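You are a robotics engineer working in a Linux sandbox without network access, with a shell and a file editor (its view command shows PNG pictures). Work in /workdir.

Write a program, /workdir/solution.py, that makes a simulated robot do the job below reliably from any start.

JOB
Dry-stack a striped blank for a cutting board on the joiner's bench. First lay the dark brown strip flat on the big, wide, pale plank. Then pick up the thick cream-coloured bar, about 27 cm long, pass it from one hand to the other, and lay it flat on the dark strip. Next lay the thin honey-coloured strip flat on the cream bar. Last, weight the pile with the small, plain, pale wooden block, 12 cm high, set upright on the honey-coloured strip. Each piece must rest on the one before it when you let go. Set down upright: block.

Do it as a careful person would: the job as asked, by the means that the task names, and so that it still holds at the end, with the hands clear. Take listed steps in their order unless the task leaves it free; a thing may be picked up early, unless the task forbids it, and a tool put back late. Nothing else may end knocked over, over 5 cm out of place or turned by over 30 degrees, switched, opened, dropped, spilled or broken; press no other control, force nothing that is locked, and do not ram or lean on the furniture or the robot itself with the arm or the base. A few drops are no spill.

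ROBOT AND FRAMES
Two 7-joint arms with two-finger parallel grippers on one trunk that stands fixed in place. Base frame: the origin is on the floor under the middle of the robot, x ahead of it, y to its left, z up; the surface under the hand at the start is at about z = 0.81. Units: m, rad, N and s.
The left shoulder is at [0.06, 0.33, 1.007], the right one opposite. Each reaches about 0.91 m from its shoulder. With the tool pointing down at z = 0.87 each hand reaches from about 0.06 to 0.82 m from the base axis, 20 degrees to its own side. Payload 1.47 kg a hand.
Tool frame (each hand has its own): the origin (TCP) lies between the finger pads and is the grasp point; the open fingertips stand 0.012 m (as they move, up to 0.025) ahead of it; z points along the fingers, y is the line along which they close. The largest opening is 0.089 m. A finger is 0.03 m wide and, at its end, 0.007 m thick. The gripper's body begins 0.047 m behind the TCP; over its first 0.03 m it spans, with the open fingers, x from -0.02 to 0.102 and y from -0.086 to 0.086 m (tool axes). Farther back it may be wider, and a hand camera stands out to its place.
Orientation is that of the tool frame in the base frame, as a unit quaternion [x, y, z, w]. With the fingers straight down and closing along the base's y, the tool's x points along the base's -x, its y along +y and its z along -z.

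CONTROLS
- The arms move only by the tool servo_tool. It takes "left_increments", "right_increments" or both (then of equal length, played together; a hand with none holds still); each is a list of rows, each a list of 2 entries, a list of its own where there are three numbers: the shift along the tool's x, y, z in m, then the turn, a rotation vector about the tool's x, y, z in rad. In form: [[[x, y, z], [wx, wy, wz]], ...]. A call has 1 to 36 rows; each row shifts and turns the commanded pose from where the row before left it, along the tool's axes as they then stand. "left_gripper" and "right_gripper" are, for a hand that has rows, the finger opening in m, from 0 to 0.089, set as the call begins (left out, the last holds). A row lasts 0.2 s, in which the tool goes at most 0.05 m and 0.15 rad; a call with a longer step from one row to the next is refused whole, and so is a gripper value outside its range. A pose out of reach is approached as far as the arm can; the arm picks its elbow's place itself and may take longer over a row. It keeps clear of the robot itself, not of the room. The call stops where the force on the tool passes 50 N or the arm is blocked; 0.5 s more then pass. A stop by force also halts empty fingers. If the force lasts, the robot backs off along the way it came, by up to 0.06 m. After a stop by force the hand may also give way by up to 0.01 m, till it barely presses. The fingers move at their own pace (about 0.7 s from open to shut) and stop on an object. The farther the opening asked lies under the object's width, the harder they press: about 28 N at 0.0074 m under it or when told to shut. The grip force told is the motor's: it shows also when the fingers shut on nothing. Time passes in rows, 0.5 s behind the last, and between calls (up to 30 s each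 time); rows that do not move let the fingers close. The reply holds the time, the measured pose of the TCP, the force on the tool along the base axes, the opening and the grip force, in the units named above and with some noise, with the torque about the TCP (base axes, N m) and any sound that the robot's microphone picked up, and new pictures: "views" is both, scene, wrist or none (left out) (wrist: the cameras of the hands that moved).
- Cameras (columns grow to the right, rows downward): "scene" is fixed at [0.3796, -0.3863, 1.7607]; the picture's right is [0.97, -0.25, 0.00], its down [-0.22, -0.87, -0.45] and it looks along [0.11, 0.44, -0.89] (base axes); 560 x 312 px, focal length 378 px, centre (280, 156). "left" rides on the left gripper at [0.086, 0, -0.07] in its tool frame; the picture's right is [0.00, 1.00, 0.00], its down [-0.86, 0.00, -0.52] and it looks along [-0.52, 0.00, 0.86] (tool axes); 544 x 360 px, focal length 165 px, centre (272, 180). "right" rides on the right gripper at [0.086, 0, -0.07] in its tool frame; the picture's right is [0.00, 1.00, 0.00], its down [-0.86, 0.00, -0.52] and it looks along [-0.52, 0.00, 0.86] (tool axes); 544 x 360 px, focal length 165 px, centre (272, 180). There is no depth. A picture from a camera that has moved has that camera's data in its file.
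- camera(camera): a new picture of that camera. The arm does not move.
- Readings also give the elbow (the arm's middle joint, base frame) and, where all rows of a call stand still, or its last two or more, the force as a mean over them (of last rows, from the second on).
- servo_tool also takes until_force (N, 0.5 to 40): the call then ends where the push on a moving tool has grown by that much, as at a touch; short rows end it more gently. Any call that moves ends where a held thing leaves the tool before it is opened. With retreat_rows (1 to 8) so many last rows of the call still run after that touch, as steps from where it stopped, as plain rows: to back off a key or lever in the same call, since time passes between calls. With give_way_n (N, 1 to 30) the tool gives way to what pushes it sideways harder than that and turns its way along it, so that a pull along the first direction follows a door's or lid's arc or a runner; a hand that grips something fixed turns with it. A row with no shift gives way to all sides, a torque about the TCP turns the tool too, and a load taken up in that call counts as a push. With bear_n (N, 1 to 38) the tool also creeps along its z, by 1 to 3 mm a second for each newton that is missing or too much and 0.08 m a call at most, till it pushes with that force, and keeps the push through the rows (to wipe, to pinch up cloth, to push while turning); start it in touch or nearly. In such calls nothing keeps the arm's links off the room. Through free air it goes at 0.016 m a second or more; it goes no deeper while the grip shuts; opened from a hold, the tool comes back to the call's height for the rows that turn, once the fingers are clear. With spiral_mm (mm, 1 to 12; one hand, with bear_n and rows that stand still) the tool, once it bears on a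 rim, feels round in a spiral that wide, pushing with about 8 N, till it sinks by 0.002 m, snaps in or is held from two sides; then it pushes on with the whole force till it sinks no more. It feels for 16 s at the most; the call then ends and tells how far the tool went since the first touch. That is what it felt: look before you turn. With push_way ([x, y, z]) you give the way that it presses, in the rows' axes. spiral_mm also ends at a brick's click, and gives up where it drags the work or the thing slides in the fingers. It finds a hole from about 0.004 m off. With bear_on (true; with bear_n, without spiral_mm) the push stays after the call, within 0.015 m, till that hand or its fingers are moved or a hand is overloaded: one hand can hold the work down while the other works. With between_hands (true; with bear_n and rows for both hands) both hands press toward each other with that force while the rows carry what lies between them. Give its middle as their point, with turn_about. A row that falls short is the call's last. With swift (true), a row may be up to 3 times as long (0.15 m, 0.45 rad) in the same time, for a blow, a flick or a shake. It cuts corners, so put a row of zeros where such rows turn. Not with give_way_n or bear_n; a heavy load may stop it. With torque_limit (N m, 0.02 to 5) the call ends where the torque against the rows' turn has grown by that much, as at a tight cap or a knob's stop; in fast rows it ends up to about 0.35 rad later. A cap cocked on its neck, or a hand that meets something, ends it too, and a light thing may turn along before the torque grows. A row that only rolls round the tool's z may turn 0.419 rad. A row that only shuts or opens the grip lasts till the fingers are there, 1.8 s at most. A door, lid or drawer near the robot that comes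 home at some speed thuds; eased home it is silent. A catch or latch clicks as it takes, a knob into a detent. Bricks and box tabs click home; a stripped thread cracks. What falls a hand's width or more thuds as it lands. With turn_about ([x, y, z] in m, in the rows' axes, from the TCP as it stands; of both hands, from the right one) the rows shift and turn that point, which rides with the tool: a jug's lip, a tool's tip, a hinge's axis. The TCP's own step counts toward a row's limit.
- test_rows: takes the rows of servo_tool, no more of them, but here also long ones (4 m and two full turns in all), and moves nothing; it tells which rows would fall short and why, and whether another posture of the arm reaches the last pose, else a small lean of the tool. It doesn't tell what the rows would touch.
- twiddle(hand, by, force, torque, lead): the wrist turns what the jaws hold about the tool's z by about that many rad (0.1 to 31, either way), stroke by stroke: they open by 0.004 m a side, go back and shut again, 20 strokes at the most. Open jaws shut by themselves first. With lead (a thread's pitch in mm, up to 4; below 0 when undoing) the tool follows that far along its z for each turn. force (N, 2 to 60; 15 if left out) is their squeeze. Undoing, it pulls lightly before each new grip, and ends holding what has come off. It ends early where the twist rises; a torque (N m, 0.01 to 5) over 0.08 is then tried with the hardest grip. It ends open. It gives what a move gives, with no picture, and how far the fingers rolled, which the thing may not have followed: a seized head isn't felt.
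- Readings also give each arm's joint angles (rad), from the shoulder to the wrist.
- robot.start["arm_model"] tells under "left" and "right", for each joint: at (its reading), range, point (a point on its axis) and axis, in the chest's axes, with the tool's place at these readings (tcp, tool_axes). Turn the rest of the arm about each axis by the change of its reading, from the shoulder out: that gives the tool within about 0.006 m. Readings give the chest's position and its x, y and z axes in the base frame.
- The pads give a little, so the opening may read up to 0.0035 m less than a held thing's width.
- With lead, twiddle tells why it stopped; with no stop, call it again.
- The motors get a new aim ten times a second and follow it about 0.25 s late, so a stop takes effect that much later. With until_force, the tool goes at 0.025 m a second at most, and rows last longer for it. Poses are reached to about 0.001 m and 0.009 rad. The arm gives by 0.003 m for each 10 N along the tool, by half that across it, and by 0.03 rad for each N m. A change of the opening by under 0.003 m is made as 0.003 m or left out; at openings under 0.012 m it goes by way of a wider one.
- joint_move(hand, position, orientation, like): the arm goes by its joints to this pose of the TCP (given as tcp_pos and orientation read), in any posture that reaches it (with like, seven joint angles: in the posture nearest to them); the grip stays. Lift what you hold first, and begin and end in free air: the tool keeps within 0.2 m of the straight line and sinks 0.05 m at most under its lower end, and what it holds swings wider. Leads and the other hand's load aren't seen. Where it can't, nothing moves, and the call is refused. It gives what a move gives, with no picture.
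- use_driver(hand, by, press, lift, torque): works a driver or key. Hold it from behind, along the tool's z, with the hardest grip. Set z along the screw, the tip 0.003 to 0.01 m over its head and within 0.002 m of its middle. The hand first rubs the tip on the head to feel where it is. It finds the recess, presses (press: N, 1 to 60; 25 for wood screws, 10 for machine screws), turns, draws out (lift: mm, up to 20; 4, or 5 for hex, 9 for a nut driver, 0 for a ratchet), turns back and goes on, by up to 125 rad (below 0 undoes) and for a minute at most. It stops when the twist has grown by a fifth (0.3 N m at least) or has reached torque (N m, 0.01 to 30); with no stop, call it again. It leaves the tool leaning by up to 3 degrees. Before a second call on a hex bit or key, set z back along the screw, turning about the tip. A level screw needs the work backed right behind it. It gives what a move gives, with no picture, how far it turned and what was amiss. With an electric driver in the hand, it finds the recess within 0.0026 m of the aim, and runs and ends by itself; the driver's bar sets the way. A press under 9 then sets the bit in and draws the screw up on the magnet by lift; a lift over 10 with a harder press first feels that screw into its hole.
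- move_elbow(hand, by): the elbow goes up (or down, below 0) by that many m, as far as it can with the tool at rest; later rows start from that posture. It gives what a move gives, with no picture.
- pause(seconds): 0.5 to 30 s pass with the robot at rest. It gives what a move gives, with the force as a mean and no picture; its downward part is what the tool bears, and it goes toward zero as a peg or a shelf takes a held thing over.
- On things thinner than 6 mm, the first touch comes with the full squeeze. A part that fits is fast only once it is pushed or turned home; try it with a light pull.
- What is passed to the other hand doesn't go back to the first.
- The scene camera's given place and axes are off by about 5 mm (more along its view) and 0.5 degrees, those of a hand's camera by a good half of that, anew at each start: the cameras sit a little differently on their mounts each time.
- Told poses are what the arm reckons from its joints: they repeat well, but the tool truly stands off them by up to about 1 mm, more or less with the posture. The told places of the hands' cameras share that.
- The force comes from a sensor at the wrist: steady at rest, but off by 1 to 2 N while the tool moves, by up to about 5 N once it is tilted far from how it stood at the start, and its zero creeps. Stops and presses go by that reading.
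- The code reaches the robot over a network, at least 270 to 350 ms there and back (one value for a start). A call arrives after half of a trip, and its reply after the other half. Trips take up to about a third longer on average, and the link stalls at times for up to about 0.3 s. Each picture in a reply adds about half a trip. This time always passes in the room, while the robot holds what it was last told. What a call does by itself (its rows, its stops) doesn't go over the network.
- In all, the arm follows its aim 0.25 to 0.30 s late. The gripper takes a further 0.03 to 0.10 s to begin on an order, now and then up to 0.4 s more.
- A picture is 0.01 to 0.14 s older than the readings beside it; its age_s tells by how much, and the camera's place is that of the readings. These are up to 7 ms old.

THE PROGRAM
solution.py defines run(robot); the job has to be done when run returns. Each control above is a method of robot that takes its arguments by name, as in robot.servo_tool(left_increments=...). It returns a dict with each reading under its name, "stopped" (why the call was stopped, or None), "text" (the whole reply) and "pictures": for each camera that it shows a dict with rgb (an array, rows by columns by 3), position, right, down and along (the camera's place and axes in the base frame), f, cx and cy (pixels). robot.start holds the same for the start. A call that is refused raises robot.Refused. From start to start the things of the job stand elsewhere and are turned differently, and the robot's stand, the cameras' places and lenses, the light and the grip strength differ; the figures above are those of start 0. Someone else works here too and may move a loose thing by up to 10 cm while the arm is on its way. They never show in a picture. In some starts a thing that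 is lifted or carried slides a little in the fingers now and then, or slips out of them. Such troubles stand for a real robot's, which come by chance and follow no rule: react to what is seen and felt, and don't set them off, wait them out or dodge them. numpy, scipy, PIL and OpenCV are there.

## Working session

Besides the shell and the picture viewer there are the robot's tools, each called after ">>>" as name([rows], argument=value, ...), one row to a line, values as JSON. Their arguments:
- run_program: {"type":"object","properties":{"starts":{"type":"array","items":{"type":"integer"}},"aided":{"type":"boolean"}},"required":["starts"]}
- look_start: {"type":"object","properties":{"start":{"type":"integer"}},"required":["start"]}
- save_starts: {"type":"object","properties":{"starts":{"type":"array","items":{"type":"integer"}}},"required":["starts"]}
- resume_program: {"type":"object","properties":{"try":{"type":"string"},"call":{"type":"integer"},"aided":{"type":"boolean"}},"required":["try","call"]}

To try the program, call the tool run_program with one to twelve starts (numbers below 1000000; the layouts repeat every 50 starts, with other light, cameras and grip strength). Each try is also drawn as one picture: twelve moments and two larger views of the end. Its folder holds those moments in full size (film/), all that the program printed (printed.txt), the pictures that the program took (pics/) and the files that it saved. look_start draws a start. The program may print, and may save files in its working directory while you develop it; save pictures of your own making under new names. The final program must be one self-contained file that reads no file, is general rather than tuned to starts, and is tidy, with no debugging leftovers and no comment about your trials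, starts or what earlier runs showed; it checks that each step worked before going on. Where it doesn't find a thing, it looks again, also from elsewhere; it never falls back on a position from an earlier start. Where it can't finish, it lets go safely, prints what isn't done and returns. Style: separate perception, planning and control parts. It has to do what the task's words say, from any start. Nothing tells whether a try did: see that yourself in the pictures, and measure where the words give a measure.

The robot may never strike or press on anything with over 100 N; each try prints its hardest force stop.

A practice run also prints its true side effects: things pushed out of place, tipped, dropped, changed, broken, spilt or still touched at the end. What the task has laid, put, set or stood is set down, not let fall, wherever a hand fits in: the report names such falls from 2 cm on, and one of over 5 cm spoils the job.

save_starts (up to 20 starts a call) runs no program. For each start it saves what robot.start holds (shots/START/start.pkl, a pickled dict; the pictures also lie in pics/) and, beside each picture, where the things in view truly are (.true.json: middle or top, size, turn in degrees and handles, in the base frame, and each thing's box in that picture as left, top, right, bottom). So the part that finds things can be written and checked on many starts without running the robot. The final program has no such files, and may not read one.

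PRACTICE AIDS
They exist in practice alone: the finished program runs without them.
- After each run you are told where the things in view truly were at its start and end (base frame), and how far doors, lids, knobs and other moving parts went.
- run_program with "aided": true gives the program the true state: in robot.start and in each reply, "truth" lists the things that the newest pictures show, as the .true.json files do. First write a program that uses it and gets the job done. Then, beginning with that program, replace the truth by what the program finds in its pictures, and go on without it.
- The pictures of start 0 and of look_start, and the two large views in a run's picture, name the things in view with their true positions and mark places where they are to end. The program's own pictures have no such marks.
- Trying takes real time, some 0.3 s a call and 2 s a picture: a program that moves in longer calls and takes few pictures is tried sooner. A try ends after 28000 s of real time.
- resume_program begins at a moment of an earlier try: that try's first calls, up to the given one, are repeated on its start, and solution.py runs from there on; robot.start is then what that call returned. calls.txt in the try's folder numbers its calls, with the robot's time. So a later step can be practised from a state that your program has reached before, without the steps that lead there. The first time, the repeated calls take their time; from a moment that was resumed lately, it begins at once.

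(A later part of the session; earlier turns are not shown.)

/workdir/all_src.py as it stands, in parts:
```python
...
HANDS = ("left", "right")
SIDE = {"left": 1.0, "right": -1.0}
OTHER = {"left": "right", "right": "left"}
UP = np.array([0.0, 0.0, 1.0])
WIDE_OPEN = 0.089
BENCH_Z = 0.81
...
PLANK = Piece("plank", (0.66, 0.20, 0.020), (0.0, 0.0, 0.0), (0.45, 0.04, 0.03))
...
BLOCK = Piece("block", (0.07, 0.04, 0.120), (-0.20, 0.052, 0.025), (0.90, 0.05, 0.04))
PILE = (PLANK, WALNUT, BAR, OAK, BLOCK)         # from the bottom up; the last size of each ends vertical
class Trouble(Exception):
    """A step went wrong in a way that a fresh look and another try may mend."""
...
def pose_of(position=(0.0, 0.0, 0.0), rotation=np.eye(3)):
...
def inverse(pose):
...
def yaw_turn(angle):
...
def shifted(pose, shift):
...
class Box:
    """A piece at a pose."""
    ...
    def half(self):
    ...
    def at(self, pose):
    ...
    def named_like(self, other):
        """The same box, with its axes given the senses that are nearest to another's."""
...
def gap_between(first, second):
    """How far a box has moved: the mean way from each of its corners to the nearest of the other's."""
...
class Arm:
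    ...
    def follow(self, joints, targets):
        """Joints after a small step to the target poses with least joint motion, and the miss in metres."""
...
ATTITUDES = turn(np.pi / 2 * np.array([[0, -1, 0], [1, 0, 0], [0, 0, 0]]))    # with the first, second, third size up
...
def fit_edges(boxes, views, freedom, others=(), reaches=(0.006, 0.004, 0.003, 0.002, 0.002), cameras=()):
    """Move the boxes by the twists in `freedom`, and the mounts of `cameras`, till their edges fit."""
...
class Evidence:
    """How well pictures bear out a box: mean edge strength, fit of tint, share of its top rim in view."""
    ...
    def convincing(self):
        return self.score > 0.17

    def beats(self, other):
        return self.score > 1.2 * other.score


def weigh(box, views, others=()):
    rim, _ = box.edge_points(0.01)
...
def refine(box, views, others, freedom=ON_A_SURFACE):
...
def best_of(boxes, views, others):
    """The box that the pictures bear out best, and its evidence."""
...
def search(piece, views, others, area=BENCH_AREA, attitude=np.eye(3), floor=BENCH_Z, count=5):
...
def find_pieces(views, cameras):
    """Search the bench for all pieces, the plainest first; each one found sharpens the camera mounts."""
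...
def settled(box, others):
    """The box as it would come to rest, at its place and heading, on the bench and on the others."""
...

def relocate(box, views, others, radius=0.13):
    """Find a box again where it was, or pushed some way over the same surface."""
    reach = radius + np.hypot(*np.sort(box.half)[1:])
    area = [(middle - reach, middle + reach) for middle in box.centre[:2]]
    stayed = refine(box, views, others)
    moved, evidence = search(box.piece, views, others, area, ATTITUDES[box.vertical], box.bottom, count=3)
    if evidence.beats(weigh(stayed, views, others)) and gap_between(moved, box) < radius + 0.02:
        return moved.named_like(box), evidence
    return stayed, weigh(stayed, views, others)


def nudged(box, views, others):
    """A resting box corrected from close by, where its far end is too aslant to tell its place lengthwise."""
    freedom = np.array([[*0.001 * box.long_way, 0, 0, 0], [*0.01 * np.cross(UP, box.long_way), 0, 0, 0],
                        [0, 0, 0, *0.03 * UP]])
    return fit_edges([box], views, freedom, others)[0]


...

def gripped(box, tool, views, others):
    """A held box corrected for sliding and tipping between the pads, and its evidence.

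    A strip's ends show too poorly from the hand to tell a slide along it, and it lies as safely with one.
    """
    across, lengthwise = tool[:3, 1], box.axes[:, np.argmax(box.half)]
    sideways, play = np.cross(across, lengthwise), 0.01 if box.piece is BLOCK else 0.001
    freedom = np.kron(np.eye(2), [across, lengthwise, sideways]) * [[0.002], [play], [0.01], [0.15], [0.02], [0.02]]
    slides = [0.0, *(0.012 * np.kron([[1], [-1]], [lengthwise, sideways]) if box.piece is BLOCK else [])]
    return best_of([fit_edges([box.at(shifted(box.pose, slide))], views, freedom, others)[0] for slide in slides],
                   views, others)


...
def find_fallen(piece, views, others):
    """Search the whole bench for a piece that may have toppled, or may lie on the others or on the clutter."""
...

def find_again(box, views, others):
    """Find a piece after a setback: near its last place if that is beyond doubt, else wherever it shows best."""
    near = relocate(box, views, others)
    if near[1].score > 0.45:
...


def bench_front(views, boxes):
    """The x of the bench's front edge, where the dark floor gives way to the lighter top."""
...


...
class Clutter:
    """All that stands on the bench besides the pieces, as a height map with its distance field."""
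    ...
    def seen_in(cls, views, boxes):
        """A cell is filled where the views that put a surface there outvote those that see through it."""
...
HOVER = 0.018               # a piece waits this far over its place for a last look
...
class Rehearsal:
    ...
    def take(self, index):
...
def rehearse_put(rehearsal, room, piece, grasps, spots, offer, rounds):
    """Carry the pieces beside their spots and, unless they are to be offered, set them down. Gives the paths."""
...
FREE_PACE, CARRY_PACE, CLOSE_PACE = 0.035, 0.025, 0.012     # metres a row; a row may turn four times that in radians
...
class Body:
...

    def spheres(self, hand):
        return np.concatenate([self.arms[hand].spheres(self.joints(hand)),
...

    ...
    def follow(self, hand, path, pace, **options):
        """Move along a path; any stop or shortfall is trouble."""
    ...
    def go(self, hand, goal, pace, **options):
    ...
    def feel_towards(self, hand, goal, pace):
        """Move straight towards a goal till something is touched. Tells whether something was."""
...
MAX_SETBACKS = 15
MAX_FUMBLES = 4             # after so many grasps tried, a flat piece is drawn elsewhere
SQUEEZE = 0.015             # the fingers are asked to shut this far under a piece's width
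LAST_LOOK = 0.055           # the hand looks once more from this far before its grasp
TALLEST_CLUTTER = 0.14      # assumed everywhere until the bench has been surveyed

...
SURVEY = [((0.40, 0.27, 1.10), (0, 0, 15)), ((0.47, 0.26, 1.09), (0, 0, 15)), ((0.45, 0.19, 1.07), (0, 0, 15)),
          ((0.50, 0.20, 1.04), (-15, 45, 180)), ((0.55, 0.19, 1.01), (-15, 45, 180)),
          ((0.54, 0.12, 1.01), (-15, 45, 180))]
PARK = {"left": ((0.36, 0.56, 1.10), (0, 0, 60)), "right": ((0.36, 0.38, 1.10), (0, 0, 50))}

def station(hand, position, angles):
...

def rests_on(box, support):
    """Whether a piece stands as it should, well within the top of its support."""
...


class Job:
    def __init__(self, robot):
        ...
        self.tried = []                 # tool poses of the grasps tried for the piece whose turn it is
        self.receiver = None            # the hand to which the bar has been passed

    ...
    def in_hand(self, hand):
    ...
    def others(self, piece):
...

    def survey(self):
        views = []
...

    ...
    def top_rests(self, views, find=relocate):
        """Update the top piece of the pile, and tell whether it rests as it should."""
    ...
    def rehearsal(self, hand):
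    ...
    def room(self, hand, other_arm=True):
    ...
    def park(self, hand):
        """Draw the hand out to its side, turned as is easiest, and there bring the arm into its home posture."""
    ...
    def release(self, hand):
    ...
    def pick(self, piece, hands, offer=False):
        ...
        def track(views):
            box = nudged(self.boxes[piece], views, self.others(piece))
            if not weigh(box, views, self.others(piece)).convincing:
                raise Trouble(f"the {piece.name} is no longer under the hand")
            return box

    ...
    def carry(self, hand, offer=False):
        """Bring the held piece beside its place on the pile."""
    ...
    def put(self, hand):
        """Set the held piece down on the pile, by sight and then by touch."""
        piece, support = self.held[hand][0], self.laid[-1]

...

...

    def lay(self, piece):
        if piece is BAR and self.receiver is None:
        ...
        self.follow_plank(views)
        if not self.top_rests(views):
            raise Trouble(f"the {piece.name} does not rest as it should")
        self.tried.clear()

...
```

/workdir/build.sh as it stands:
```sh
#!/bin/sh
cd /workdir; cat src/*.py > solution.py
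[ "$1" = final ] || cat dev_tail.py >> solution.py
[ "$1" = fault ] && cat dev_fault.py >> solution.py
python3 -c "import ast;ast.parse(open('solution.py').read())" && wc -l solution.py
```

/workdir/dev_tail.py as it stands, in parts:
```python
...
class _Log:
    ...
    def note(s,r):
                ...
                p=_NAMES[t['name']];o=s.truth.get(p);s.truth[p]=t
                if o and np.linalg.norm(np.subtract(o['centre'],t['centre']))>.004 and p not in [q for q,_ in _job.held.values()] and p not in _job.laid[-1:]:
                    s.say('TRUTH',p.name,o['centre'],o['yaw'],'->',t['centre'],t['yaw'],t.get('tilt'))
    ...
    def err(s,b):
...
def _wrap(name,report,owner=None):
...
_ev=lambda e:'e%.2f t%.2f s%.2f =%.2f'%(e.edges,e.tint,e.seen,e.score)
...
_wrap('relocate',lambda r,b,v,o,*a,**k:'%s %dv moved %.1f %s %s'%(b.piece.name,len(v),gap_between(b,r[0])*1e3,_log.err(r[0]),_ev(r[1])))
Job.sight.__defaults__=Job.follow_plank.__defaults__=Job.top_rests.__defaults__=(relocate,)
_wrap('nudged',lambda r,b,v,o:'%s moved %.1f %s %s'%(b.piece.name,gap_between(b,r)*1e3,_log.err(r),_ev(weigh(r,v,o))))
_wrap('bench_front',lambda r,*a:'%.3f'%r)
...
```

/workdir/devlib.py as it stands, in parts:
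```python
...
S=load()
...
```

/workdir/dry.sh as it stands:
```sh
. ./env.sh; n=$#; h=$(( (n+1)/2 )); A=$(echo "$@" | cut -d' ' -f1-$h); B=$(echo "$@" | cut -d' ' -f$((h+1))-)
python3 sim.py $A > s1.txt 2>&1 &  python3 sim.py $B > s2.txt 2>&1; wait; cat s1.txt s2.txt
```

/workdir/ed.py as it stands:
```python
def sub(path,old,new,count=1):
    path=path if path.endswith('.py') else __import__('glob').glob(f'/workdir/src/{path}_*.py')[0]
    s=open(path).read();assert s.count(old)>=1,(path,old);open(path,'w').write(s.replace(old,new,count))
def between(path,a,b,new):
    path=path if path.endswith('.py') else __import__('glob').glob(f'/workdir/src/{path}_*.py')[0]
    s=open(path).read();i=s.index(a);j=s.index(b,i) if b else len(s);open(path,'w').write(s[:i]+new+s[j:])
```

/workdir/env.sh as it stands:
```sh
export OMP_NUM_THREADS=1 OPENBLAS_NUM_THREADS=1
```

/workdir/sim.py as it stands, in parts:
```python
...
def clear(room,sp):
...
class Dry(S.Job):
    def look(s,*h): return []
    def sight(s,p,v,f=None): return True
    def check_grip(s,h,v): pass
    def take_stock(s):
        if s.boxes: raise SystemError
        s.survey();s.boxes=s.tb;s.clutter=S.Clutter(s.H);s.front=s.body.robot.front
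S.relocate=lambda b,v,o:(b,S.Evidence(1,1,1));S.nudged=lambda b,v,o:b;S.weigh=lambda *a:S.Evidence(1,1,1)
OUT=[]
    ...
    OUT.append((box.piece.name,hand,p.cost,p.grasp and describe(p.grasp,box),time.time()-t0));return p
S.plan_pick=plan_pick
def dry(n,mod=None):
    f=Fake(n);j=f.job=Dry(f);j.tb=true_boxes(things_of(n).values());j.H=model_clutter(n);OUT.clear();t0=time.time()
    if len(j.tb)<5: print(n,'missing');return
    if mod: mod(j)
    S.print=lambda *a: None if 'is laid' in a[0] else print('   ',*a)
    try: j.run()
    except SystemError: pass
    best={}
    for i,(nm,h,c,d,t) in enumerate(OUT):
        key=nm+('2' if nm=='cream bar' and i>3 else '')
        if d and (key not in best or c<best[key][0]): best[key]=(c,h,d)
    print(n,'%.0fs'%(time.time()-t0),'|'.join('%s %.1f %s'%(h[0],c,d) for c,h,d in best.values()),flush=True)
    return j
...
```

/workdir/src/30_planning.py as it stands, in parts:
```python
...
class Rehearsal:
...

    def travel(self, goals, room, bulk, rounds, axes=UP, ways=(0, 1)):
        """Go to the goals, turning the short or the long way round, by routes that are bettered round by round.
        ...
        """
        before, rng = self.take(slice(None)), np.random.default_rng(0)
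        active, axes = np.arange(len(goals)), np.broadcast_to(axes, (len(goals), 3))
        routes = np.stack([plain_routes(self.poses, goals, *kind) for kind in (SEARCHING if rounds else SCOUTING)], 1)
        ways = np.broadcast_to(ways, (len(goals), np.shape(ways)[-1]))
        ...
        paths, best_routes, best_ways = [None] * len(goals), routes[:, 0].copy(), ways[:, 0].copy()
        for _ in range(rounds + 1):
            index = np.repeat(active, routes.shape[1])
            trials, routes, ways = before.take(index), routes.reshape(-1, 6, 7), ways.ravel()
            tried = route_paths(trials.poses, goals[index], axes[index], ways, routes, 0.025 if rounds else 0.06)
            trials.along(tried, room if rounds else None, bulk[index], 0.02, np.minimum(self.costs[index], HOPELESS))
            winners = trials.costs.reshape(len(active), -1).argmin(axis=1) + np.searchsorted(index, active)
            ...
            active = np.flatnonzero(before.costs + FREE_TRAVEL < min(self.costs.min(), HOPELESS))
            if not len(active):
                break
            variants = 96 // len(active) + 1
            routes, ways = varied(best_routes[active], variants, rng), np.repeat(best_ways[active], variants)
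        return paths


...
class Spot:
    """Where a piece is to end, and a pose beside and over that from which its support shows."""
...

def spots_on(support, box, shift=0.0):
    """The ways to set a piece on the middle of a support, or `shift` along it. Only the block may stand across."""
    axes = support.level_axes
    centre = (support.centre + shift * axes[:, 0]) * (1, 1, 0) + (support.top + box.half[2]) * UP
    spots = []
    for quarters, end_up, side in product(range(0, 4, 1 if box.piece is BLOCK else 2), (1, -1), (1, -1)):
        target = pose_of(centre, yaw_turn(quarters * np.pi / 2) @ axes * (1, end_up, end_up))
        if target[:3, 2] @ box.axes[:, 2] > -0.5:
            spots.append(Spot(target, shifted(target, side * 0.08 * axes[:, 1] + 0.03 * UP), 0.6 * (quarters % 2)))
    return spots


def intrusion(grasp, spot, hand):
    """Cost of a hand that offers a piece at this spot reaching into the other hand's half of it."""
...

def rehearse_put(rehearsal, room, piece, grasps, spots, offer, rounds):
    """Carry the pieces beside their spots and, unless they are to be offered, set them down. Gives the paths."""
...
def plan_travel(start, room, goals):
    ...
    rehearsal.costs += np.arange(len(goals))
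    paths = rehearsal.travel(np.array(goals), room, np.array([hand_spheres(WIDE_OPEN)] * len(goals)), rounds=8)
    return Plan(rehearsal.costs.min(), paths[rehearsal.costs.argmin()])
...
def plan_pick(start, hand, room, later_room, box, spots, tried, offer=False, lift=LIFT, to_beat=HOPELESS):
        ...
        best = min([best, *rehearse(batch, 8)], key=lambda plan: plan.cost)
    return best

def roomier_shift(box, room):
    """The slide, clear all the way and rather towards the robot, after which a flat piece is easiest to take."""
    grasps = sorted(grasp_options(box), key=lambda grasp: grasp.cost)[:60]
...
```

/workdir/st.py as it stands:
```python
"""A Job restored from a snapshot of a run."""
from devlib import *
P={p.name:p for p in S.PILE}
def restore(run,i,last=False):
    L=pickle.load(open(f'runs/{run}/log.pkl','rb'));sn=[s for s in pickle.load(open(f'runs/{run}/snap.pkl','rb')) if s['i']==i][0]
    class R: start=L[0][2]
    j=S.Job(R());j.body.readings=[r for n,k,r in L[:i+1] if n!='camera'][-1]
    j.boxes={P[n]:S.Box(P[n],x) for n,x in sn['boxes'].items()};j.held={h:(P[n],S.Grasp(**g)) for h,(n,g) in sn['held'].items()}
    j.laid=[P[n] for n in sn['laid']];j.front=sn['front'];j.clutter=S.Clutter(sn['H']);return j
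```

```bash
cd /workdir && grep -hE "Setback" runs/0{06,08,09,11,12,13}*/dev.txt | sed 's/^[0-9]* ## //; s/row [0-9]*/row/' | cut -c1-110 | sort | uniq -c | sort -rn; echo; grep -E "plan_(put|pick|travel|drag) " runs/01[123]*/dev.txt | grep -v None | awk '{c=0;for(i=3;i<=NF;i++) if($i ~ /^[0-9]+\.[0-9]$/){c=$i;break}; if(c>3.5) print}' | sed 's/runs.//; s/.dev.txt//' | head -50; echo; grep -h "check_grip" runs/01[123]*/dev.txt | grep -oE "e0\.[0-9]+ t" | sort | uniq -c | head -14
```

```text
     11 Setback: injected slip.
      7 Setback: the right hand was stopped: stopped in row (right hand): the held thing left the tool; the commanded 
      7 Setback: the dark strip is not where it was.
      6 Setback: the right hand touched something on its way to the honey strip.
      4 Setback: the right hand touched something on its way to the dark strip.
      3 Setback: the pile is not as it was.
      3 Setback: the left hand was stopped: stopped in row (left hand): the held thing left the tool; the commanded po
      3 Setback: the cream bar is not where it was.
      2 Setback: the right hand fell short of its goal.
      2 Setback: the left hand has no clear way out.
      2 Setback: the dark strip was not found.
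      2 Setback: the dark strip is no longer under the hand.
      2 Setback: the block is not where it was.
      2 Setback: the block is no longer under the hand.
      2 Setback while letting go: the left hand has no clear way out.
      1 Setback: the left hand was stopped: stopped in row (left hand): the arm was blocked (hand on something outside
      1 Setback: the left hand touched something on its way to the honey strip.
      1 Setback: the left hand missed the block.
      1 Setback: the cream bar was not caught where it should be.
      1 Setback: the cream bar is no longer under the hand.
      1 Setback: the block does not rest as it should.
      1 Setback while letting go: the right hand was stopped: stopped in row (right hand): the arm was blocked; the co
      1 Setback while letting go: the right hand fell short of its goal.
      1 Setback while letting go: the left hand fell short of its goal.

011_start10:38 plan_put 10.7 [0.6s]
011_start25:118 plan_pick block right 4.4 w70+19 off+0 lean54 camU [2.6s]
011_start30:94 plan_pick honey strip right 4.3 w50+21 off+35 lean34 camU [6.8s]
011_start30:118 plan_pick block right 8.1 w40+13 off-9 lean78 camT [0.9s]
011_start38:94 plan_pick honey strip right 17.8 w50+21 off+35 lean34 camU [11.1s]
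011_start38:135 plan_pick honey strip right 21.3 w50+13 off+50 lean34 camU [25.6s]
011_start38:177 plan_pick honey strip right 23.3 w50+13 off+50 lean34 camU [27.9s]
011_start38:218 plan_pick honey strip right 20.9 w50+13 off+85 lean34 camU [39.5s]
011_start38:260 plan_pick honey strip right 21.6 w50+13 off+65 lean34 camU [26.4s]
011_start38:302 plan_pick honey strip right 22.8 w50+13 off+85 lean34 camU [16.5s]
012_start2:94 plan_pick honey strip right 4.1 w50+34 off+35 lean34 camU [4.2s]
012_start26:180 plan_pick honey strip right 4.0 w50+21 off-65 lean34 camT [3.8s]
012_start38:156 plan_pick block right 9.9 w70+19 off+0 lean54 camU [3.2s]
013_start1:206 plan_pick block left 4.7 w40+13 off+2 lean44 camT [6.4s]
013_start11:134 plan_pick honey strip right 4.2 w50+13 off+0 lean34 camT [2.2s]
013_start4:127 plan_pick honey strip right 4.1 w50+34 off+35 lean34 camU [10.3s]
013_start4:242 plan_pick block left 3.8 w70+19 off+0 lean12 camU [12.2s]
013_start5:66 plan_pick dark strip right 4.1 w50+8 off+50 lean12 camU [1.6s]
013_start5:106 plan_pick dark strip right 4.5 w50+8 off+65 lean0 cam- [2.6s]
013_start5:146 plan_pick dark strip right 4.7 w50+8 off+50 lean24 camT [1.6s]
013_start5:186 plan_pick dark strip right 5.0 w50+8 off+85 lean0 cam- [1.6s]
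013_start7:137 plan_pick honey strip left 7.6 w50+34 off+0 lean34 camU [33.3s]
013_start7:148 plan_put 16.0 [2.0s]
013_start8:162 plan_pick block left 4.1 w70+19 off+0 lean42 camT [3.3s]

      1 e0.13 t
      1 e0.18 t
      1 e0.23 t
      1 e0.27 t
      1 e0.31 t
      1 e0.32 t
      1 e0.34 t
      1 e0.35 t
      1 e0.37 t
      1 e0.38 t
      3 e0.39 t
      2 e0.40 t
      4 e0.41 t
      1 e0.42 t
```

```bash
cd /workdir && . ./env.sh && cat > t_d.py <<'E'
from st import *
import time
j=restore('013_start7',148);hand='left'
piece,grasp=j.held[hand];room=j.room(hand)
spots=j.spots(j.in_hand(hand));real=np.random.default_rng
def rehearse(chosen,rounds):
    r=j.rehearsal(hand).take([0]*len(chosen));S.rehearse_put(r,room,piece,[grasp]*len(chosen),[spots[k] for k in chosen],False,rounds);return r.costs
print(rehearse([0,1,2,3],0))
for name,ch,ro in (('4x12',[0,1,2,3],12),('4x40',[0,1,2,3],40),('1x12',[2],12),('1x12b',[0],12)):
    o=[];t=time.time()
    for seed in range(8):
        np.random.default_rng=lambda s:real(seed);o.append(rehearse(ch,ro).min())
    print(name,np.round(o,1),'%.1fs'%((time.time()-t)/8),flush=True)
E
python3 t_d.py
```

```text
[1.08207726 1.93462844 0.99366956 1.87477034]
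4x12 [4.5 1.4 1.2 1.1 5.3 1.5 1.6 7.3] 2.9s
4x40 [1.1 1.  1.1 1.1 1.1 1.1 1.1 1.2] 6.0s
1x12 [1.  1.2 1.1 2.1 1.9 0.8 1.1 1.4] 1.6s
1x12b [ 1.3  1.2  1.7  1.8 63.9  1.   1.1  1.5] 2.6s
```

```bash
cd /workdir && grep "check_grip" runs/01[123]*/dev.txt | grep -E "e0\.[0-3][0-9] t" | sed 's/runs.//; s/.dev.txt//'; echo; grep -E "nudged|relocate" runs/01[123]*/dev.txt | grep -E "=0\.[1-3][0-9]" | sed 's/runs.//; s/.dev.txt//; s/ tilt 0.0\/0//' | awk '{print}' | cut -c1-130
```

```text
011_start14:62 check_grip right err(0.7 -0.2 -0.6 | 0.0) tilt 0.5/0 e0.39 t0.52 s0.80 =0.32 [0.0s]
011_start14:69 check_grip right err(0.9 -0.0 0.1 | -0.4) tilt 0.2/0 e0.39 t0.75 s0.81 =0.39 [0.1s]
011_start14:73 check_grip right err(1.6 -0.1 0.2 | -0.6) tilt 0.6/0 e0.31 t0.71 s0.85 =0.31 [0.1s]
011_start14:85 check_grip left err(3.6 1.2 1.1 | -0.3) tilt 0.5/1 e0.27 t0.80 s0.50 =0.27 [0.0s]
011_start14:176 check_grip left err(-0.1 2.8 -0.2 | -0.5) tilt 0.1/0 e0.13 t0.20 s0.03 =0.03 [0.1s]
011_start14:179 check_grip left err(-0.0 2.2 0.9 | -0.7) tilt 0.1/0 e0.18 t0.17 s0.03 =0.04 [0.2s]
011_start30:85 check_grip left err(0.7 3.8 1.0 | 0.2) tilt 1.1/1 e0.37 t0.80 s0.47 =0.36 [0.0s]
011_start30:179 check_grip left err(0.3 1.3 0.0 | -0.0) tilt 0.0/0 e0.35 t0.25 s0.03 =0.10 [0.1s]
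011_start38:85 check_grip left err(-0.1 0.1 1.7 | -0.4) tilt 0.3/1 e0.32 t0.82 s0.47 =0.31 [0.0s]
012_start38:85 check_grip left err(0.9 1.2 0.6 | -0.6) tilt 0.4/1 e0.34 t0.79 s0.47 =0.33 [0.0s]
013_start1:62 check_grip right err(1.2 -0.0 0.6 | 0.1) tilt 0.4/0 e0.38 t0.60 s0.65 =0.34 [0.0s]
013_start11:347 check_grip right err(-20.8 4.0 49.2 | 0.7) tilt 8.7/21 e0.23 t0.50 s0.47 =0.18 [0.1s]
013_start7:265 check_grip left err(-0.4 3.1 12.5 | -0.3) tilt 1.8/1 e0.39 t0.50 s0.43 =0.29 [0.1s]

011_start10:33 nudged dark strip moved 0.8 err(-7.2 1.7 0.0 | -0.5) e0.31 t0.51 s0.84 =0.25 [0.0s]
011_start10:86 relocate block 12v moved 0.4 err(2.0 -0.0 0.0 | 1.2) e0.33 t0.95 s1.00 =0.33 [1.9s]
011_start10:86 relocate cream bar 12v moved 83.3 err(1.8 -1.3 0.0 | 0.9) e0.37 t0.93 s1.00 =0.37 [2.3s]
011_start10:91 nudged cream bar moved 1.3 err(-4.0 -3.1 0.0 | -0.1) e0.38 t0.81 s1.00 =0.38 [0.0s]
011_start10:133 nudged honey strip moved 0.5 err(3.3 -0.7 0.0 | -0.4) e0.44 t0.25 s1.00 =0.24 [0.0s]
011_start10:171 relocate block 12v moved 0.0 err(2.0 -0.0 0.0 | 1.1) e0.33 t0.96 s1.00 =0.33 [1.4s]
011_start10:176 nudged honey strip moved 0.6 err(-3.6 -1.6 0.0 | -0.0) e0.37 t0.62 s1.00 =0.34 [0.0s]
011_start10:185 relocate cream bar 2v moved 3.5 err(-1.4 2.5 0.0 | -0.8) e0.33 t0.91 s0.45 =0.31 [0.8s]
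011_start10:185 nudged cream bar moved 3.5 err(-1.4 2.5 0.0 | -0.9) e0.33 t0.91 s0.45 =0.31 [0.0s]
011_start10:198 relocate block 1v moved 2.6 err(-0.4 -0.8 0.0 | -0.5) e0.37 t0.90 s1.00 =0.37 [0.5s]
011_start10:201 nudged block moved 1.7 err(-1.9 -1.6 0.0 | -0.3) e0.35 t0.62 s1.00 =0.33 [0.0s]
011_start10:209 relocate honey strip 2v moved 38.6 err(-39.2 24.8 0.0 | 0.2) e0.75 t0.23 s0.05 =0.22 [0.7s]
011_start10:245 relocate honey strip 12v moved 34.4 err(1.5 3.4 0.0 | 0.3) e0.39 t0.62 s1.00 =0.36 [1.9s]
011_start10:258 relocate honey strip 2v moved 2.4 err(1.0 1.0 0.0 | 0.5) e0.57 t0.36 s0.76 =0.38 [0.8s]
011_start10:258 nudged honey strip moved 1.7 err(1.0 1.8 0.0 | 0.5) e0.53 t0.36 s0.74 =0.35 [0.0s]
011_start14:33 nudged dark strip moved 0.3 err(-0.9 -1.5 0.0 | -0.0) e0.45 t0.54 s0.84 =0.38 [0.0s]
011_start14:83 nudged dark strip moved 0.5 err(1.0 -1.9 0.0 | -0.5) e0.30 t0.68 s0.50 =0.29 [0.1s]
011_start14:94 relocate cream bar 3v moved 2.7 err(3.1 -1.6 0.0 | 0.0) e0.35 t0.92 s1.00 =0.35 [0.9s]
011_start14:107 relocate cream bar 2v moved 1.8 err(1.3 -1.5 0.0 | -0.2) e0.38 t0.82 s0.41 =0.34 [0.4s]
011_start14:107 nudged cream bar moved 1.6 err(1.5 -1.5 0.0 | -0.1) e0.38 t0.82 s0.41 =0.34 [0.0s]
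011_start14:123 nudged block moved 0.4 err(-1.6 2.6 0.0 | 0.2) e0.49 t0.37 s1.00 =0.33 [0.0s]
011_start14:131 relocate honey strip 2v moved 54.3 err(79.8 -12.1 0.0 | -0.1) e0.57 t0.04 s0.59 =0.19 [0.4s]
011_start14:166 relocate block 12v moved 4.6 err(-0.0 -0.2 0.0 | 1.9) e0.36 t0.81 s1.00 =0.36 [1.4s]
011_start14:179 relocate honey strip 2v moved 3.2 err(2.9 1.7 0.0 | -0.2) e0.55 t0.36 s0.73 =0.36 [0.8s]
011_start14:179 nudged honey strip moved 2.6 err(2.8 0.8 0.0 | -0.2) e0.50 t0.35 s0.73 =0.33 [0.0s]
011_start25:107 relocate cream bar 2v moved 1.3 err(0.0 -0.2 0.0 | 0.3) e0.41 t0.84 s0.42 =0.38 [0.4s]
011_start25:107 nudged cream bar moved 0.6 err(-0.1 0.5 0.0 | 0.2) e0.40 t0.85 s0.42 =0.37 [0.0s]
011_start25:131 relocate honey strip 2v moved 0.6 err(0.5 -0.7 0.0 | 0.3) e0.52 t0.29 s0.38 =0.27 [0.7s]
011_start25:131 nudged honey strip moved 0.5 err(0.6 -0.4 0.0 | 0.3) e0.52 t0.29 s0.38 =0.27 [0.0s]
011_start26:71 relocate dark strip 12v moved 21.8 err(0.7 23.7 20.0 | 1.5) e0.22 t0.66 s1.00 =0.22 [2.1s]
011_start26:73 relocate dark strip 1v moved 114.0 err(-109.1 -8.4 20.0 | -0.1) e0.36 t0.84 s0.57 =0.36 [0.7s]
011_start26:105 relocate dark strip 12v moved 0.8 err(0.7 23.3 20.0 | 1.2) e0.23 t0.67 s1.00 =0.23 [2.3s]
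011_start26:107 relocate dark strip 1v moved 33.0 err(-21.6 -1.3 20.0 | 0.1) e0.33 t0.83 s1.00 =0.33 [0.5s]
011_start26:139 relocate dark strip 12v moved 0.3 err(0.8 23.0 20.0 | 1.2) e0.23 t0.67 s1.00 =0.22 [1.4s]
011_start26:141 relocate dark strip 1v moved 22.4 err(7.2 1.6 20.0 | 0.0) e0.39 t0.76 s0.78 =0.39 [0.6s]
011_start26:173 relocate dark strip 12v moved 0.2 err(0.7 23.1 20.0 | 1.1) e0.22 t0.67 s1.00 =0.22 [2.4s]
011_start26:175 relocate dark strip 1v moved 32.0 err(-21.3 0.0 20.0 | 1.8) e0.36 t0.76 s0.86 =0.36 [0.8s]
011_start26:207 relocate dark strip 12v moved 0.2 err(0.9 23.0 20.0 | 1.2) e0.23 t0.67 s1.00 =0.22 [2.3s]
011_start26:209 relocate dark strip 1v moved 22.1 err(-0.3 1.0 20.0 | 0.0) e0.32 t0.75 s1.00 =0.32 [0.7s]
011_start30:107 relocate cream bar 2v moved 2.9 err(1.1 4.0 0.0 | -0.6) e0.37 t0.89 s0.50 =0.37 [0.5s]
011_start30:107 nudged cream bar moved 0.6 err(1.0 1.3 0.0 | -0.5) e0.36 t0.90 s0.50 =0.36 [0.0s]
011_start30:131 relocate honey strip 2v moved 5.2 err(-3.4 3.9 0.0 | 0.6) e0.44 t0.50 s0.29 =0.28 [0.4s]
011_start30:131 nudged honey strip moved 4.3 err(-3.3 1.0 0.0 | 0.6) e0.46 t0.50 s0.27 =0.28 [0.0s]
011_start30:169 relocate honey strip 12v moved 3.2 err(-0.1 1.7 0.0 | 0.7) e0.42 t0.64 s0.91 =0.39 [2.1s]
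011_start30:182 relocate honey strip 2v moved 0.6 err(0.3 1.4 0.0 | 0.6) e0.55 t0.32 s0.74 =0.34 [0.5s]
011_start30:182 nudged honey strip moved 0.5 err(0.3 1.5 0.0 | 0.6) e0.56 t0.32 s0.74 =0.34 [0.0s]
011_start38:94 relocate cream bar 3v moved 2.2 err(1.0 -2.0 0.0 | 0.5) e0.38 t0.92 s1.00 =0.38 [0.9s]
012_start2:131 relocate honey strip 2v moved 0.9 err(1.6 0.4 0.0 | 0.3) e0.54 t0.32 s0.52 =0.34 [0.4s]
012_start2:131 nudged honey strip moved 0.3 err(1.7 1.1 0.0 | 0.4) e0.53 t0.32 s0.52 =0.33 [0.0s]
012_start38:145 relocate cream bar 2v moved 5.5 err(0.4 5.1 0.0 | -0.2) e0.39 t0.91 s0.45 =0.37 [0.4s]
012_start38:145 nudged cream bar moved 0.5 err(1.0 -0.3 0.0 | -0.3) e0.35 t0.92 s0.45 =0.33 [0.0s]
013_start1:150 relocate cream bar 2v moved 1.3 err(1.5 -0.6 0.0 | 0.6) e0.41 t0.80 s0.43 =0.39 [0.5s]
013_start1:150 nudged cream bar moved 0.7 err(1.2 -0.3 0.0 | 0.4) e0.40 t0.80 s0.43 =0.37 [0.0s]
013_start1:166 nudged block moved 0.3 err(0.5 1.8 0.0 | 0.5) e0.31 t0.50 s1.00 =0.25 [0.0s]
013_start1:206 relocate block 12v moved 73.2 err(-39.6 -38.8 25.0 | 72.9) tilt 0.0/90 e0.21 t0.76 s1.00 =0.21 [1.8s]
013_start11:191 relocate plank 2v moved 3.0 err(-1.8 -1.3 0.0 | 0.5) e0.56 t0.46 s0.24 =0.32 [1.2s]
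013_start11:191 nudged plank moved 2.5 err(-1.5 -0.8 0.0 | 0.4) e0.56 t0.46 s0.24 =0.32 [0.0s]
013_start11:207 nudged block moved 0.2 err(-0.1 -1.1 0.0 | 0.8) e0.45 t0.57 s1.00 =0.39 [0.0s]
013_start11:247 relocate block 12v moved 1.4 err(-72.9 117.5 60.0 | 87.4) tilt 0.0/90 e0.14 t0.62 s1.00 =0.13 [1.5s]
013_start11:356 relocate block 3v moved 92.3 err(-158.2 7.3 50.0 | -89.2) e0.16 t0.86 s1.00 =0.16 [0.5s]
013_start11:388 relocate block 12v moved 17.0 err(-15.3 5.6 50.0 | 0.5) e0.19 t0.81 s1.00 =0.19 [2.0s]
013_start11:388 relocate cream bar 12v moved 88.6 err(-53.6 -67.2 0.0 | 1.9) e0.26 t0.65 s0.81 =0.24 [2.4s]
013_start11:388 relocate block 12v moved 0.0 err(-15.3 5.6 50.0 | 0.5) e0.19 t0.81 s1.00 =0.19 [2.0s]
013_start11:388 relocate cream bar 12v moved 0.0 err(-53.6 -67.2 0.0 | 1.9) e0.26 t0.66 s0.81 =0.24 [1.5s]
013_start11:420 relocate block 12v moved 18.2 err(-110.0 513.1 -60.0 | -87.3) tilt 90.0/0 e0.28 t0.86 s1.00 =0.28 [1.0s]
013_start11:420 relocate cream bar 12v moved 0.2 err(-53.4 -67.3 0.0 | 1.9) e0.25 t0.65 s0.74 =0.23 [1.3s]
013_start11:420 relocate dark strip 12v moved 3.1 err(12.7 1.5 0.0 | 0.3) e0.33 t0.00 s0.61 =0.10 [1.8s]
013_start4:242 relocate block 12v moved 41.8 err(-30.8 -1.8 40.0 | -85.4) tilt 0.0/90 e0.13 t0.74 s1.00 =0.13 [1.3s]
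013_start5:449 relocate cream bar 2v moved 0.6 err(0.2 1.5 0.0 | -0.2) e0.42 t0.76 s0.43 =0.39 [0.6s]
013_start5:449 nudged cream bar moved 0.6 err(0.2 1.5 0.0 | -0.2) e0.42 t0.76 s0.43 =0.39 [0.0s]
013_start5:465 nudged block moved 0.1 err(2.9 0.5 0.0 | 0.1) e0.44 t0.50 s1.00 =0.35 [0.0s]
013_start7:183 relocate honey strip 12v moved 5.3 err(17.9 -1.1 15.0 | -0.3) tilt 26.0/0 e0.20 t0.43 s0.77 =0.15 [1.6s]
013_start7:252 relocate block 12v moved 2.5 err(0.3 -104.9 25.0 | 3.0) tilt 0.0/90 e0.16 t0.64 s1.00 =0.15 [1.0s]
013_start7:265 relocate plank 2v moved 2.0 err(-1.2 -0.0 0.0 | -0.1) e0.50 t0.41 s0.37 =0.31 [1.1s]
013_start7:265 nudged plank moved 1.6 err(-1.2 -0.4 0.0 | -0.1) e0.49 t0.41 s0.37 =0.30 [0.0s]
013_start7:265 relocate honey strip 2v moved 0.5 err(-0.9 0.4 0.0 | -0.2) e0.53 t0.39 s0.48 =0.36 [0.4s]
013_start7:265 nudged honey strip moved 0.5 err(-1.0 0.3 0.0 | -0.2) e0.53 t0.39 s0.48 =0.36 [0.0s]
013_start7:276 relocate block 3v moved 1.4 err(0.2 2.3 0.0 | -1.3) e0.43 t0.50 s1.00 =0.34 [0.3s]
013_start8:207 relocate block 12v moved 2.1 err(44.1 -14.3 40.0 | 18.8) tilt 0.0/90 e0.11 t0.58 s1.00 =0.10 [1.6s]
013_start8:261 relocate plank 2v moved 8.0 err(-40.9 -1.4 0.0 | 1.6) e0.48 t0.50 s0.14 =0.25 [1.4s]
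013_start8:261 nudged plank moved 7.2 err(-40.1 -0.8 0.0 | 1.4) e0.48 t0.50 s0.14 =0.24 [0.0s]
013_start8:272 relocate block 3v moved 25.5 err(149.2 -359.8 905.0 | -47.4) tilt 0.0/90 e0.24 t0.90 s1.00 =0.24 [0.4s]
```

```bash
cd /workdir && . ./env.sh && cp -r src v/src_ctx5 && cat > e1.py <<'E'
from ed import *
# perception
sub('20','''        return self.score > 0.17

''','''        return self.score > 0.17

    @property
    def sure(self):
        return self.score > 0.33

''')
between('25','def relocate(','def nudged(','''def relocate(box, views, others, radius=0.13):
    """Find a box again where it was or, on strong evidence alone, pushed some way over the same surface."""
    stayed = best_of([refine(box, views, others)], views, others)
    if stayed[1].sure:
        return stayed
    reach = radius + np.hypot(*np.sort(box.half)[1:])
    area = [(middle - reach, middle + reach) for middle in box.centre[:2]]
    moved, evidence = search(box.piece, views, others, area, ATTITUDES[box.vertical], box.bottom, count=3)
    if evidence.sure and evidence.beats(stayed[1]) and gap_between(moved, box) < radius + 0.02:
        return moved.named_like(box), evidence
    return stayed


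''')
between('25','def nudged(','def gripped(','''def nudge(box, views, others):
    """A resting box corrected from close by, and its evidence. Its far end is too aslant to correct it lengthwise."""
    freedom = np.array([[*0.001 * box.long_way, 0, 0, 0], [*0.01 * np.cross(UP, box.long_way), 0, 0, 0],
                        [0, 0, 0, *0.03 * UP]])
    return best_of(fit_edges([box], views, freedom, others), views, others)


''')
between('25','def find_again(','def bench_front(','''def fallen_from(box, before):
    """The box with its third axis told from its opposite: it still points up, or away from the foot it toppled over."""
    away = (box.centre - before.centre) * (1, 1, 0) if before.vertical == 2 else before.axes[:, 2]
    sense = np.copysign(1.0, box.axes[:, 2] @ (UP if box.vertical == 2 else away))
    return box.at(pose_of(box.centre, box.axes * (1.0, sense, sense)))


def find_again(box, views, others):
    """Find a piece after a setback: near its last place if that is beyond doubt, else wherever it shows best."""
    near = relocate(box, views, others)
    if near[1].score > 0.45:
        return near
    anywhere, evidence = find_fallen(box.piece, views, others)
    return (fallen_from(anywhere, box), evidence) if evidence.beats(near[1]) else near


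''')
# planning
between('30','def spots_on(','def intrusion(','''def spots_on(support, box, shift=0.0):
    """The ways to set a piece on the middle of a support, or `shift` along it. Only the block may stand across."""
    axes = support.level_axes
    centre = (support.centre + shift * axes[:, 0]) * (1, 1, 0) + (support.top + box.half[2]) * UP
    spots = []
    for quarters, side in product(range(0, 4, 1 if box.piece is BLOCK else 2), (1, -1)):
        target = pose_of(centre, yaw_turn(quarters * np.pi / 2) @ axes)
        spots.append(Spot(target, shifted(target, side * 0.08 * axes[:, 1] + 0.03 * UP), 0.6 * (quarters % 2)))
    return spots


''')
between('30','    def travel(self','        before, rng','''    def travel(self, goals, room, bulk, patience, axes=UP, ways=(0, 1)):
        """Go to the goals, turning the short or the long way round, and give the paths.

        The routes are bettered till `patience` rounds in a row bring little. With no patience the way is
        only scouted: it tests the arm's joints, but not the room.
        """
''')
s=open('src/30_planning.py').read()
s=s.replace('SEARCHING if rounds else','SEARCHING if patience else').replace('0.025 if rounds else','0.025 if patience else').replace('room if rounds else','room if patience else')
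s=s.replace('''        for _ in range(rounds + 1):
''','''        record, idle_rounds = np.inf, 0
        while True:
''').replace('''            if not len(active):
                break
''','''            record, idle_rounds = (self.costs.min(), 0) if self.costs.min() < 0.9 * record else (record, idle_rounds + 1)
            if not len(active) or idle_rounds >= patience:
                return paths
''').replace('''np.repeat(best_ways[active], variants)
        return paths
''','''np.repeat(best_ways[active], variants)
''')
s=s.replace('rounds=8','patience=8').replace(', rounds',', patience').replace('offer, rounds','offer, patience').replace('''    return best

def roomier''','''    return best


def roomier''')
open('src/30_planning.py','w').write(s)
# control
sub('40','''    def spheres(self, hand):''','''    def upward_force(self, hand):
        return self.readings[f"{hand}_contact_force"][2]

    def spheres(self, hand):''')
E
python3 e1.py; grep -n "rounds\|patience" src/30_planning.py
```

```text
135:    def travel(self, goals, room, bulk, patience, axes=UP, ways=(0, 1)):
138:        The routes are bettered till `patience` rounds in a row bring little. With no patience the way is
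143:        routes = np.stack([plain_routes(self.poses, goals, *kind) for kind in (SEARCHING if patience else SCOUTING)], 1)
148:        record, idle_rounds = np.inf, 0
152:            tried = route_paths(trials.poses, goals[index], axes[index], ways, routes, 0.025 if patience else 0.06)
153:            trials.along(tried, room if patience else None, bulk[index], 0.02, np.minimum(self.costs[index], HOPELESS))
160:            record, idle_rounds = (self.costs.min(), 0) if self.costs.min() < 0.9 * record else (record, idle_rounds + 1)
161:            if not len(active) or idle_rounds >= patience:
230:def rehearse_put(rehearsal, room, piece, grasps, spots, offer, patience):
236:    paths = rehearsal.travel(np.array([spot.beside for spot in spots]) @ poses, room, loaded, patience, poses[:, 2, :3])
257:    paths = rehearsal.travel(np.array(goals), room, np.array([hand_spheres(WIDE_OPEN)] * len(goals)), patience=8)
262:    def rehearse(chosen, patience):
265:        paths = rehearse_put(rehearsal, room, piece, [grasp] * len(chosen), [spots[k] for k in chosen], offer, patience)
282:    def rehearse(chosen, patience):
286:        paths = rehearsal.travel(stand_offs[which], room, bulk[which], patience, ways=long_way[:, None])
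290:                     offer, patience)
341:    def rehearse(presses, patience):
343:        paths = rehearsal.travel(shifted(presses, DRAG_HOVER * UP), room, bulk, patience)
```

```bash
cd /workdir && . ./env.sh && cat > e2.py <<'E'
from ed import *
sub('30','''            record, idle_rounds = (self.costs.min(), 0) if self.costs.min() < 0.9 * record else (record, idle_rounds + 1)
''','''            idle_rounds += 1
            if self.costs.min() < 0.9 * record:
                record, idle_rounds = self.costs.min(), 0
''')
sub('50','MAX_FUMBLES = 4 ','MAX_FUMBLES = 3 ')
sub('50','''TALLEST_CLUTTER''','''LOST_WEIGHT = 0.8           # the hand bears so many newtons less when something else takes up its piece
TALLEST_CLUTTER''')
sub('50','''PARK = {''','''SURVEY_SHIFTS = np.array([(0.0, 0.0, 0.0), (-0.03, 0.10, 0.0), (-0.03, -0.10, 0.0)])    # on to the next after a miss
LOOKOUTS = [((-0.03, 0.27, 0.24), (0, 0, 0)), ((0.05, 0.22, 0.22), (0, 0, 0))]          # from the pile's foot
PARK = {''')
between('50','def rests_on(','class Job','''def flush_with(box, support):
    return abs(box.bottom - support.top) < 0.004


def rests_on(box, support):
    """Whether a piece stands as it should, well within the top of its support."""
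    off = np.abs((box.centre - support.centre) @ support.axes)[:2]
    overhang = np.abs((box.corners - support.centre) @ support.axes[:, 1]).max() - support.half[1]
    leeway = (0.2, 0.05) if support.piece is PLANK else (0.05, 0.012)
    return box.tilt < 0.05 and flush_with(box, support) and (off < leeway).all() and overhang < 0.03


''')
sub('50','''        self.receiver = None ''','''        self.misses = 0                 # how often a survey has failed to show a piece
        self.receiver = None ''')
between('50','    def survey(self)','    def check_grip(','''    def tour(self, hand, stations, shift):
        """Take a picture from each station that the empty hand gets to with ease, and park."""
        views = []
        for position, angles in stations:
            plan = plan_travel(self.rehearsal(hand), self.room(hand), [station(hand, position + shift, angles)])
            if plan.cost < 8.0:
                self.body.follow(hand, plan.path, FREE_PACE, **{f"{hand}_gripper": WIDE_OPEN})
                views += self.look(hand)
        self.park(hand)
        return views

    def take_stock(self):
        """Survey the bench, and learn anew where everything is and how much of the pile stands."""
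        def require(piece, evidence):
            if not evidence.convincing:
                self.misses += 1
                raise Trouble(f"the {piece.name} was not found")

        shift = SURVEY_SHIFTS[self.misses % len(SURVEY_SHIFTS)]
        views = [view for hand in HANDS for view in self.tour(hand, SURVEY, shift)]
        if not self.boxes:
            found = find_pieces(views, list(self.cameras.values()))
            for box in found:
                require(box.piece, weigh(box, views, [other for other in found if other is not box]))
            self.front, self.clutter = bench_front(views, found), Clutter.seen_in(views, found)
            self.boxes = {box.piece: box for box in found}
            return
        self.follow_plank(views)
        for piece, below in zip(PILE[::-1], PILE[-2::-1]):
            require(piece, self.sight(piece, views, find_again))
            if piece in self.laid and not rests_on(self.boxes[piece], self.boxes[below]):
                self.laid.pop()
            if below in self.laid and flush_with(self.boxes[piece], self.boxes[below]):
                break                   # the rest is hidden under this piece

    def sight(self, piece, views, find=relocate):
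        """Update a resting piece if the pictures show it, and give their evidence."""
        box, evidence = find(self.boxes[piece], views, self.others(piece))
        if evidence.convincing:
            self.boxes[piece] = box
        return evidence

    def follow_plank(self, views):
        """Update the plank; if it has been pushed, the pile has gone with it."""
        before = self.boxes[PLANK]
        if self.sight(PLANK, views).convincing and gap_between(before, self.boxes[PLANK]) > 0.015:
            push = self.boxes[PLANK].pose @ inverse(before.pose)
            self.boxes.update({piece: Box(piece, push @ self.boxes[piece].pose) for piece in self.laid[1:]})

    def check_pile(self, hand, views, place):
        """Make sure of the top of the pile; where the carrying hand's view is poor, the other hand comes to look."""
        top, helper = self.laid[-1], OTHER[hand]
        box, evidence = nudge(self.boxes[top], views, self.others(top))
        if evidence.sure:
            self.boxes[top] = box
            return
        views = views + self.tour(helper, LOOKOUTS, np.array([place[0], SIDE[helper] * place[1], BENCH_Z]))
        self.follow_plank(views)
        evidence = self.sight(top, views)
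        if evidence.seen > 0.3 and not evidence.convincing:
            raise Trouble("the pile is not as it was")

''')
sub('50','''            box = nudged(self.boxes[piece], views, self.others(piece))
            if not weigh(box, views, self.others(piece)).convincing:
''','''            box, evidence = nudge(self.boxes[piece], views, self.others(piece))
            if not evidence.convincing:
''')
between('50','        piece, support = self.held[hand][0]','    def lay(','''        piece, _ = self.held[hand]

        def place():
            now = self.in_hand(hand)
            return max(self.spots(now), key=lambda spot: np.trace(spot.target[:3, :3].T @ now.axes)).target

        def aim(height):
            return shifted(place() @ self.held[hand][1].pose, height * UP)

        self.carry(hand)
        expected = place()[:3, 3]
        views = self.look(*HANDS)
        self.check_grip(hand, views)
        self.check_pile(hand, views, expected)
        if np.linalg.norm(place()[:3, 3] - expected) > 0.02:
            self.carry(hand)
        unsupported = self.body.upward_force(hand)
        self.body.go(hand, aim(HOVER), CLOSE_PACE)
        if self.body.upward_force(hand) > unsupported + LOST_WEIGHT:
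            raise Trouble(f"the {piece.name} has sunk in the fingers")
        self.check_grip(hand, self.look(hand))
        self.body.go(hand, aim(HOVER), CLOSE_PACE / 2)
        if not self.body.feel_towards(hand, aim(-0.012), 0.0012):
            raise Trouble(f"the {piece.name} met no support")
        self.boxes[piece] = settled(self.in_hand(hand), self.others(piece))
        self.release(hand)

''')
sub('50','''        if not self.top_rests(views):
            raise Trouble(f"the {piece.name} does not rest as it should")
''','''        if not (self.sight(piece, views).sure and rests_on(self.boxes[piece], self.boxes[self.laid[-2]])):
            raise Trouble(f"the {piece.name} is not seen to rest as it should")
''')
sub('dev_tail.py',"Job.sight.__defaults__=Job.follow_plank.__defaults__=Job.top_rests.__defaults__=(relocate,)","Job.sight.__defaults__=(relocate,)")
sub('dev_tail.py',"""_wrap('nudged',lambda r,b,v,o:'%s moved %.1f %s %s'%(b.piece.name,gap_between(b,r)*1e3,_log.err(r),_ev(weigh(r,v,o))))""","""_wrap('nudge',lambda r,b,v,o:'%s moved %.1f %s %s'%(b.piece.name,gap_between(b,r[0])*1e3,_log.err(r[0]),_ev(r[1])))""")
sub('dev_tail.py',"and p not in _job.laid[-1:]:",":")
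sub('sim.py',"def sight(s,p,v,f=None): return True","def sight(s,p,v,f=None): return S.Evidence(1,1,1)")
sub('sim.py',"s.survey();","[s.tour(h,S.SURVEY,np.zeros(3)) for h in S.HANDS];")
sub('sim.py',"S.nudged=lambda b,v,o:b;","S.nudge=lambda b,v,o:(b,S.Evidence(1,1,1) if sys._getframe(1).f_code.co_name=='track' or not os.environ.get('LOOK') else S.Evidence(.2,1,1));")
sub('sim.py',"S.plan_pick=plan_pick\n","""S.plan_pick=plan_pick
pu=S.plan_put;PUT=[];TOUR=[]
def plan_put(*a,**k):
    p=pu(*a,**k);PUT.append(round(p.cost,1));return p
S.plan_put=plan_put
pt=S.plan_travel
def plan_travel(*a):
    p=pt(*a)
    if sys._getframe(2).f_code.co_name=='check_pile' or p.cost>3: TOUR.append(round(p.cost,1))
    return p
S.plan_travel=plan_travel
""")
sub('sim.py',"OUT.clear();t0","OUT.clear();PUT.clear();TOUR.clear();t0")
sub('sim.py',"for c,h,d in best.values()),flush=True)","for c,h,d in best.values()),'|put',*PUT,'|tour',*TOUR,flush=True)")
E
python3 e2.py; ./build.sh; LOOK=1 timeout 560 bash dry.sh 0 1 7 8 30 38
```

```text
1746 solution.py
0 35s r 1.2 w50+34 off+0 lean12 hd180 camU|r 2.5 w60+29 off-65 lean12 hd-7 camU|l 1.2 w60+29 off+20 lean24 hd-90 camU|r 1.5 w50+34 off+20 lean24 hd48 camT|l 1.2 w40+34 off+7 lean30 hd65 camU |put 0.6 0.8 0.2 0.6 0.3 |tour 0.3 0.9 0.2 0.1 0.3 0.9 0.2 4.0
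1 34s r 1.4 w50+13 off+0 lean12 hd180 camU|r 2.2 w60+29 off-35 lean24 hd0 camU|l 1.3 w60+29 off+20 lean52 hd-91 camT|r 2.0 w50+34 off+20 lean34 hd91 camT|l 1.6 w70+19 off+0 lean30 hd25 camT |put 0.5 0.7 0.2 0.3 0.4 |tour 0.3 0.8 0.2 0.1 0.3 0.8 0.2 0.1
7 56s r 1.6 w50+13 off+0 lean12 hd180 camU|r 1.8 w60+29 off-35 lean24 hd-6 camU|l 1.5 w60+29 off+20 lean52 hd-91 camT|l 3.4 w50+34 off+0 lean34 hd-58 camU|l 1.3 w40+34 off-2 lean15 hd64 camU |put 0.7 0.8 0.4 1.0 0.6 |tour 0.1 0.1 0.2 0.1 0.2 0.1 0.2 0.1
8 37s r 2.0 w50+34 off+50 lean0 hd0 cam-|r 1.8 w60+29 off+35 lean24 hd-4 camU|l 1.6 w60+29 off-20 lean52 hd-91 camT|l 1.6 w50+34 off+0 lean44 hd-87 camT|r 2.3 w70+19 off+0 lean54 hd-14 camT |put 0.7 0.4 0.5 0.7 0.8 |tour 0.1 0.1 0.2 0.1 0.2 0.1 0.1 0.1
30 69s r 1.3 w50+13 off+0 lean0 hd0 cam-|r 1.8 w60+29 off-35 lean24 hd0 camU|l 1.2 w60+29 off+20 lean52 hd-91 camT|l 2.0 w50+21 off-20 lean52 hd-90 camT|r 4.9 w40+21 off-9 lean78 hd1 camT |put 0.5 0.8 0.2 0.5 1.4 |tour 0.3 0.3 0.2 0.1 0.2 0.1 0.3 0.3
    Setback: the fingertips missed the honey strip.
38 33s r 1.3 w50+34 off+0 lean12 hd0 camT|r 2.0 w60+29 off-35 lean24 hd0 camU|l 1.3 w60+29 off+35 lean24 hd-86 camU |put 0.7 0.8 0.2 |tour 0.4 1.1 0.3 0.2
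```

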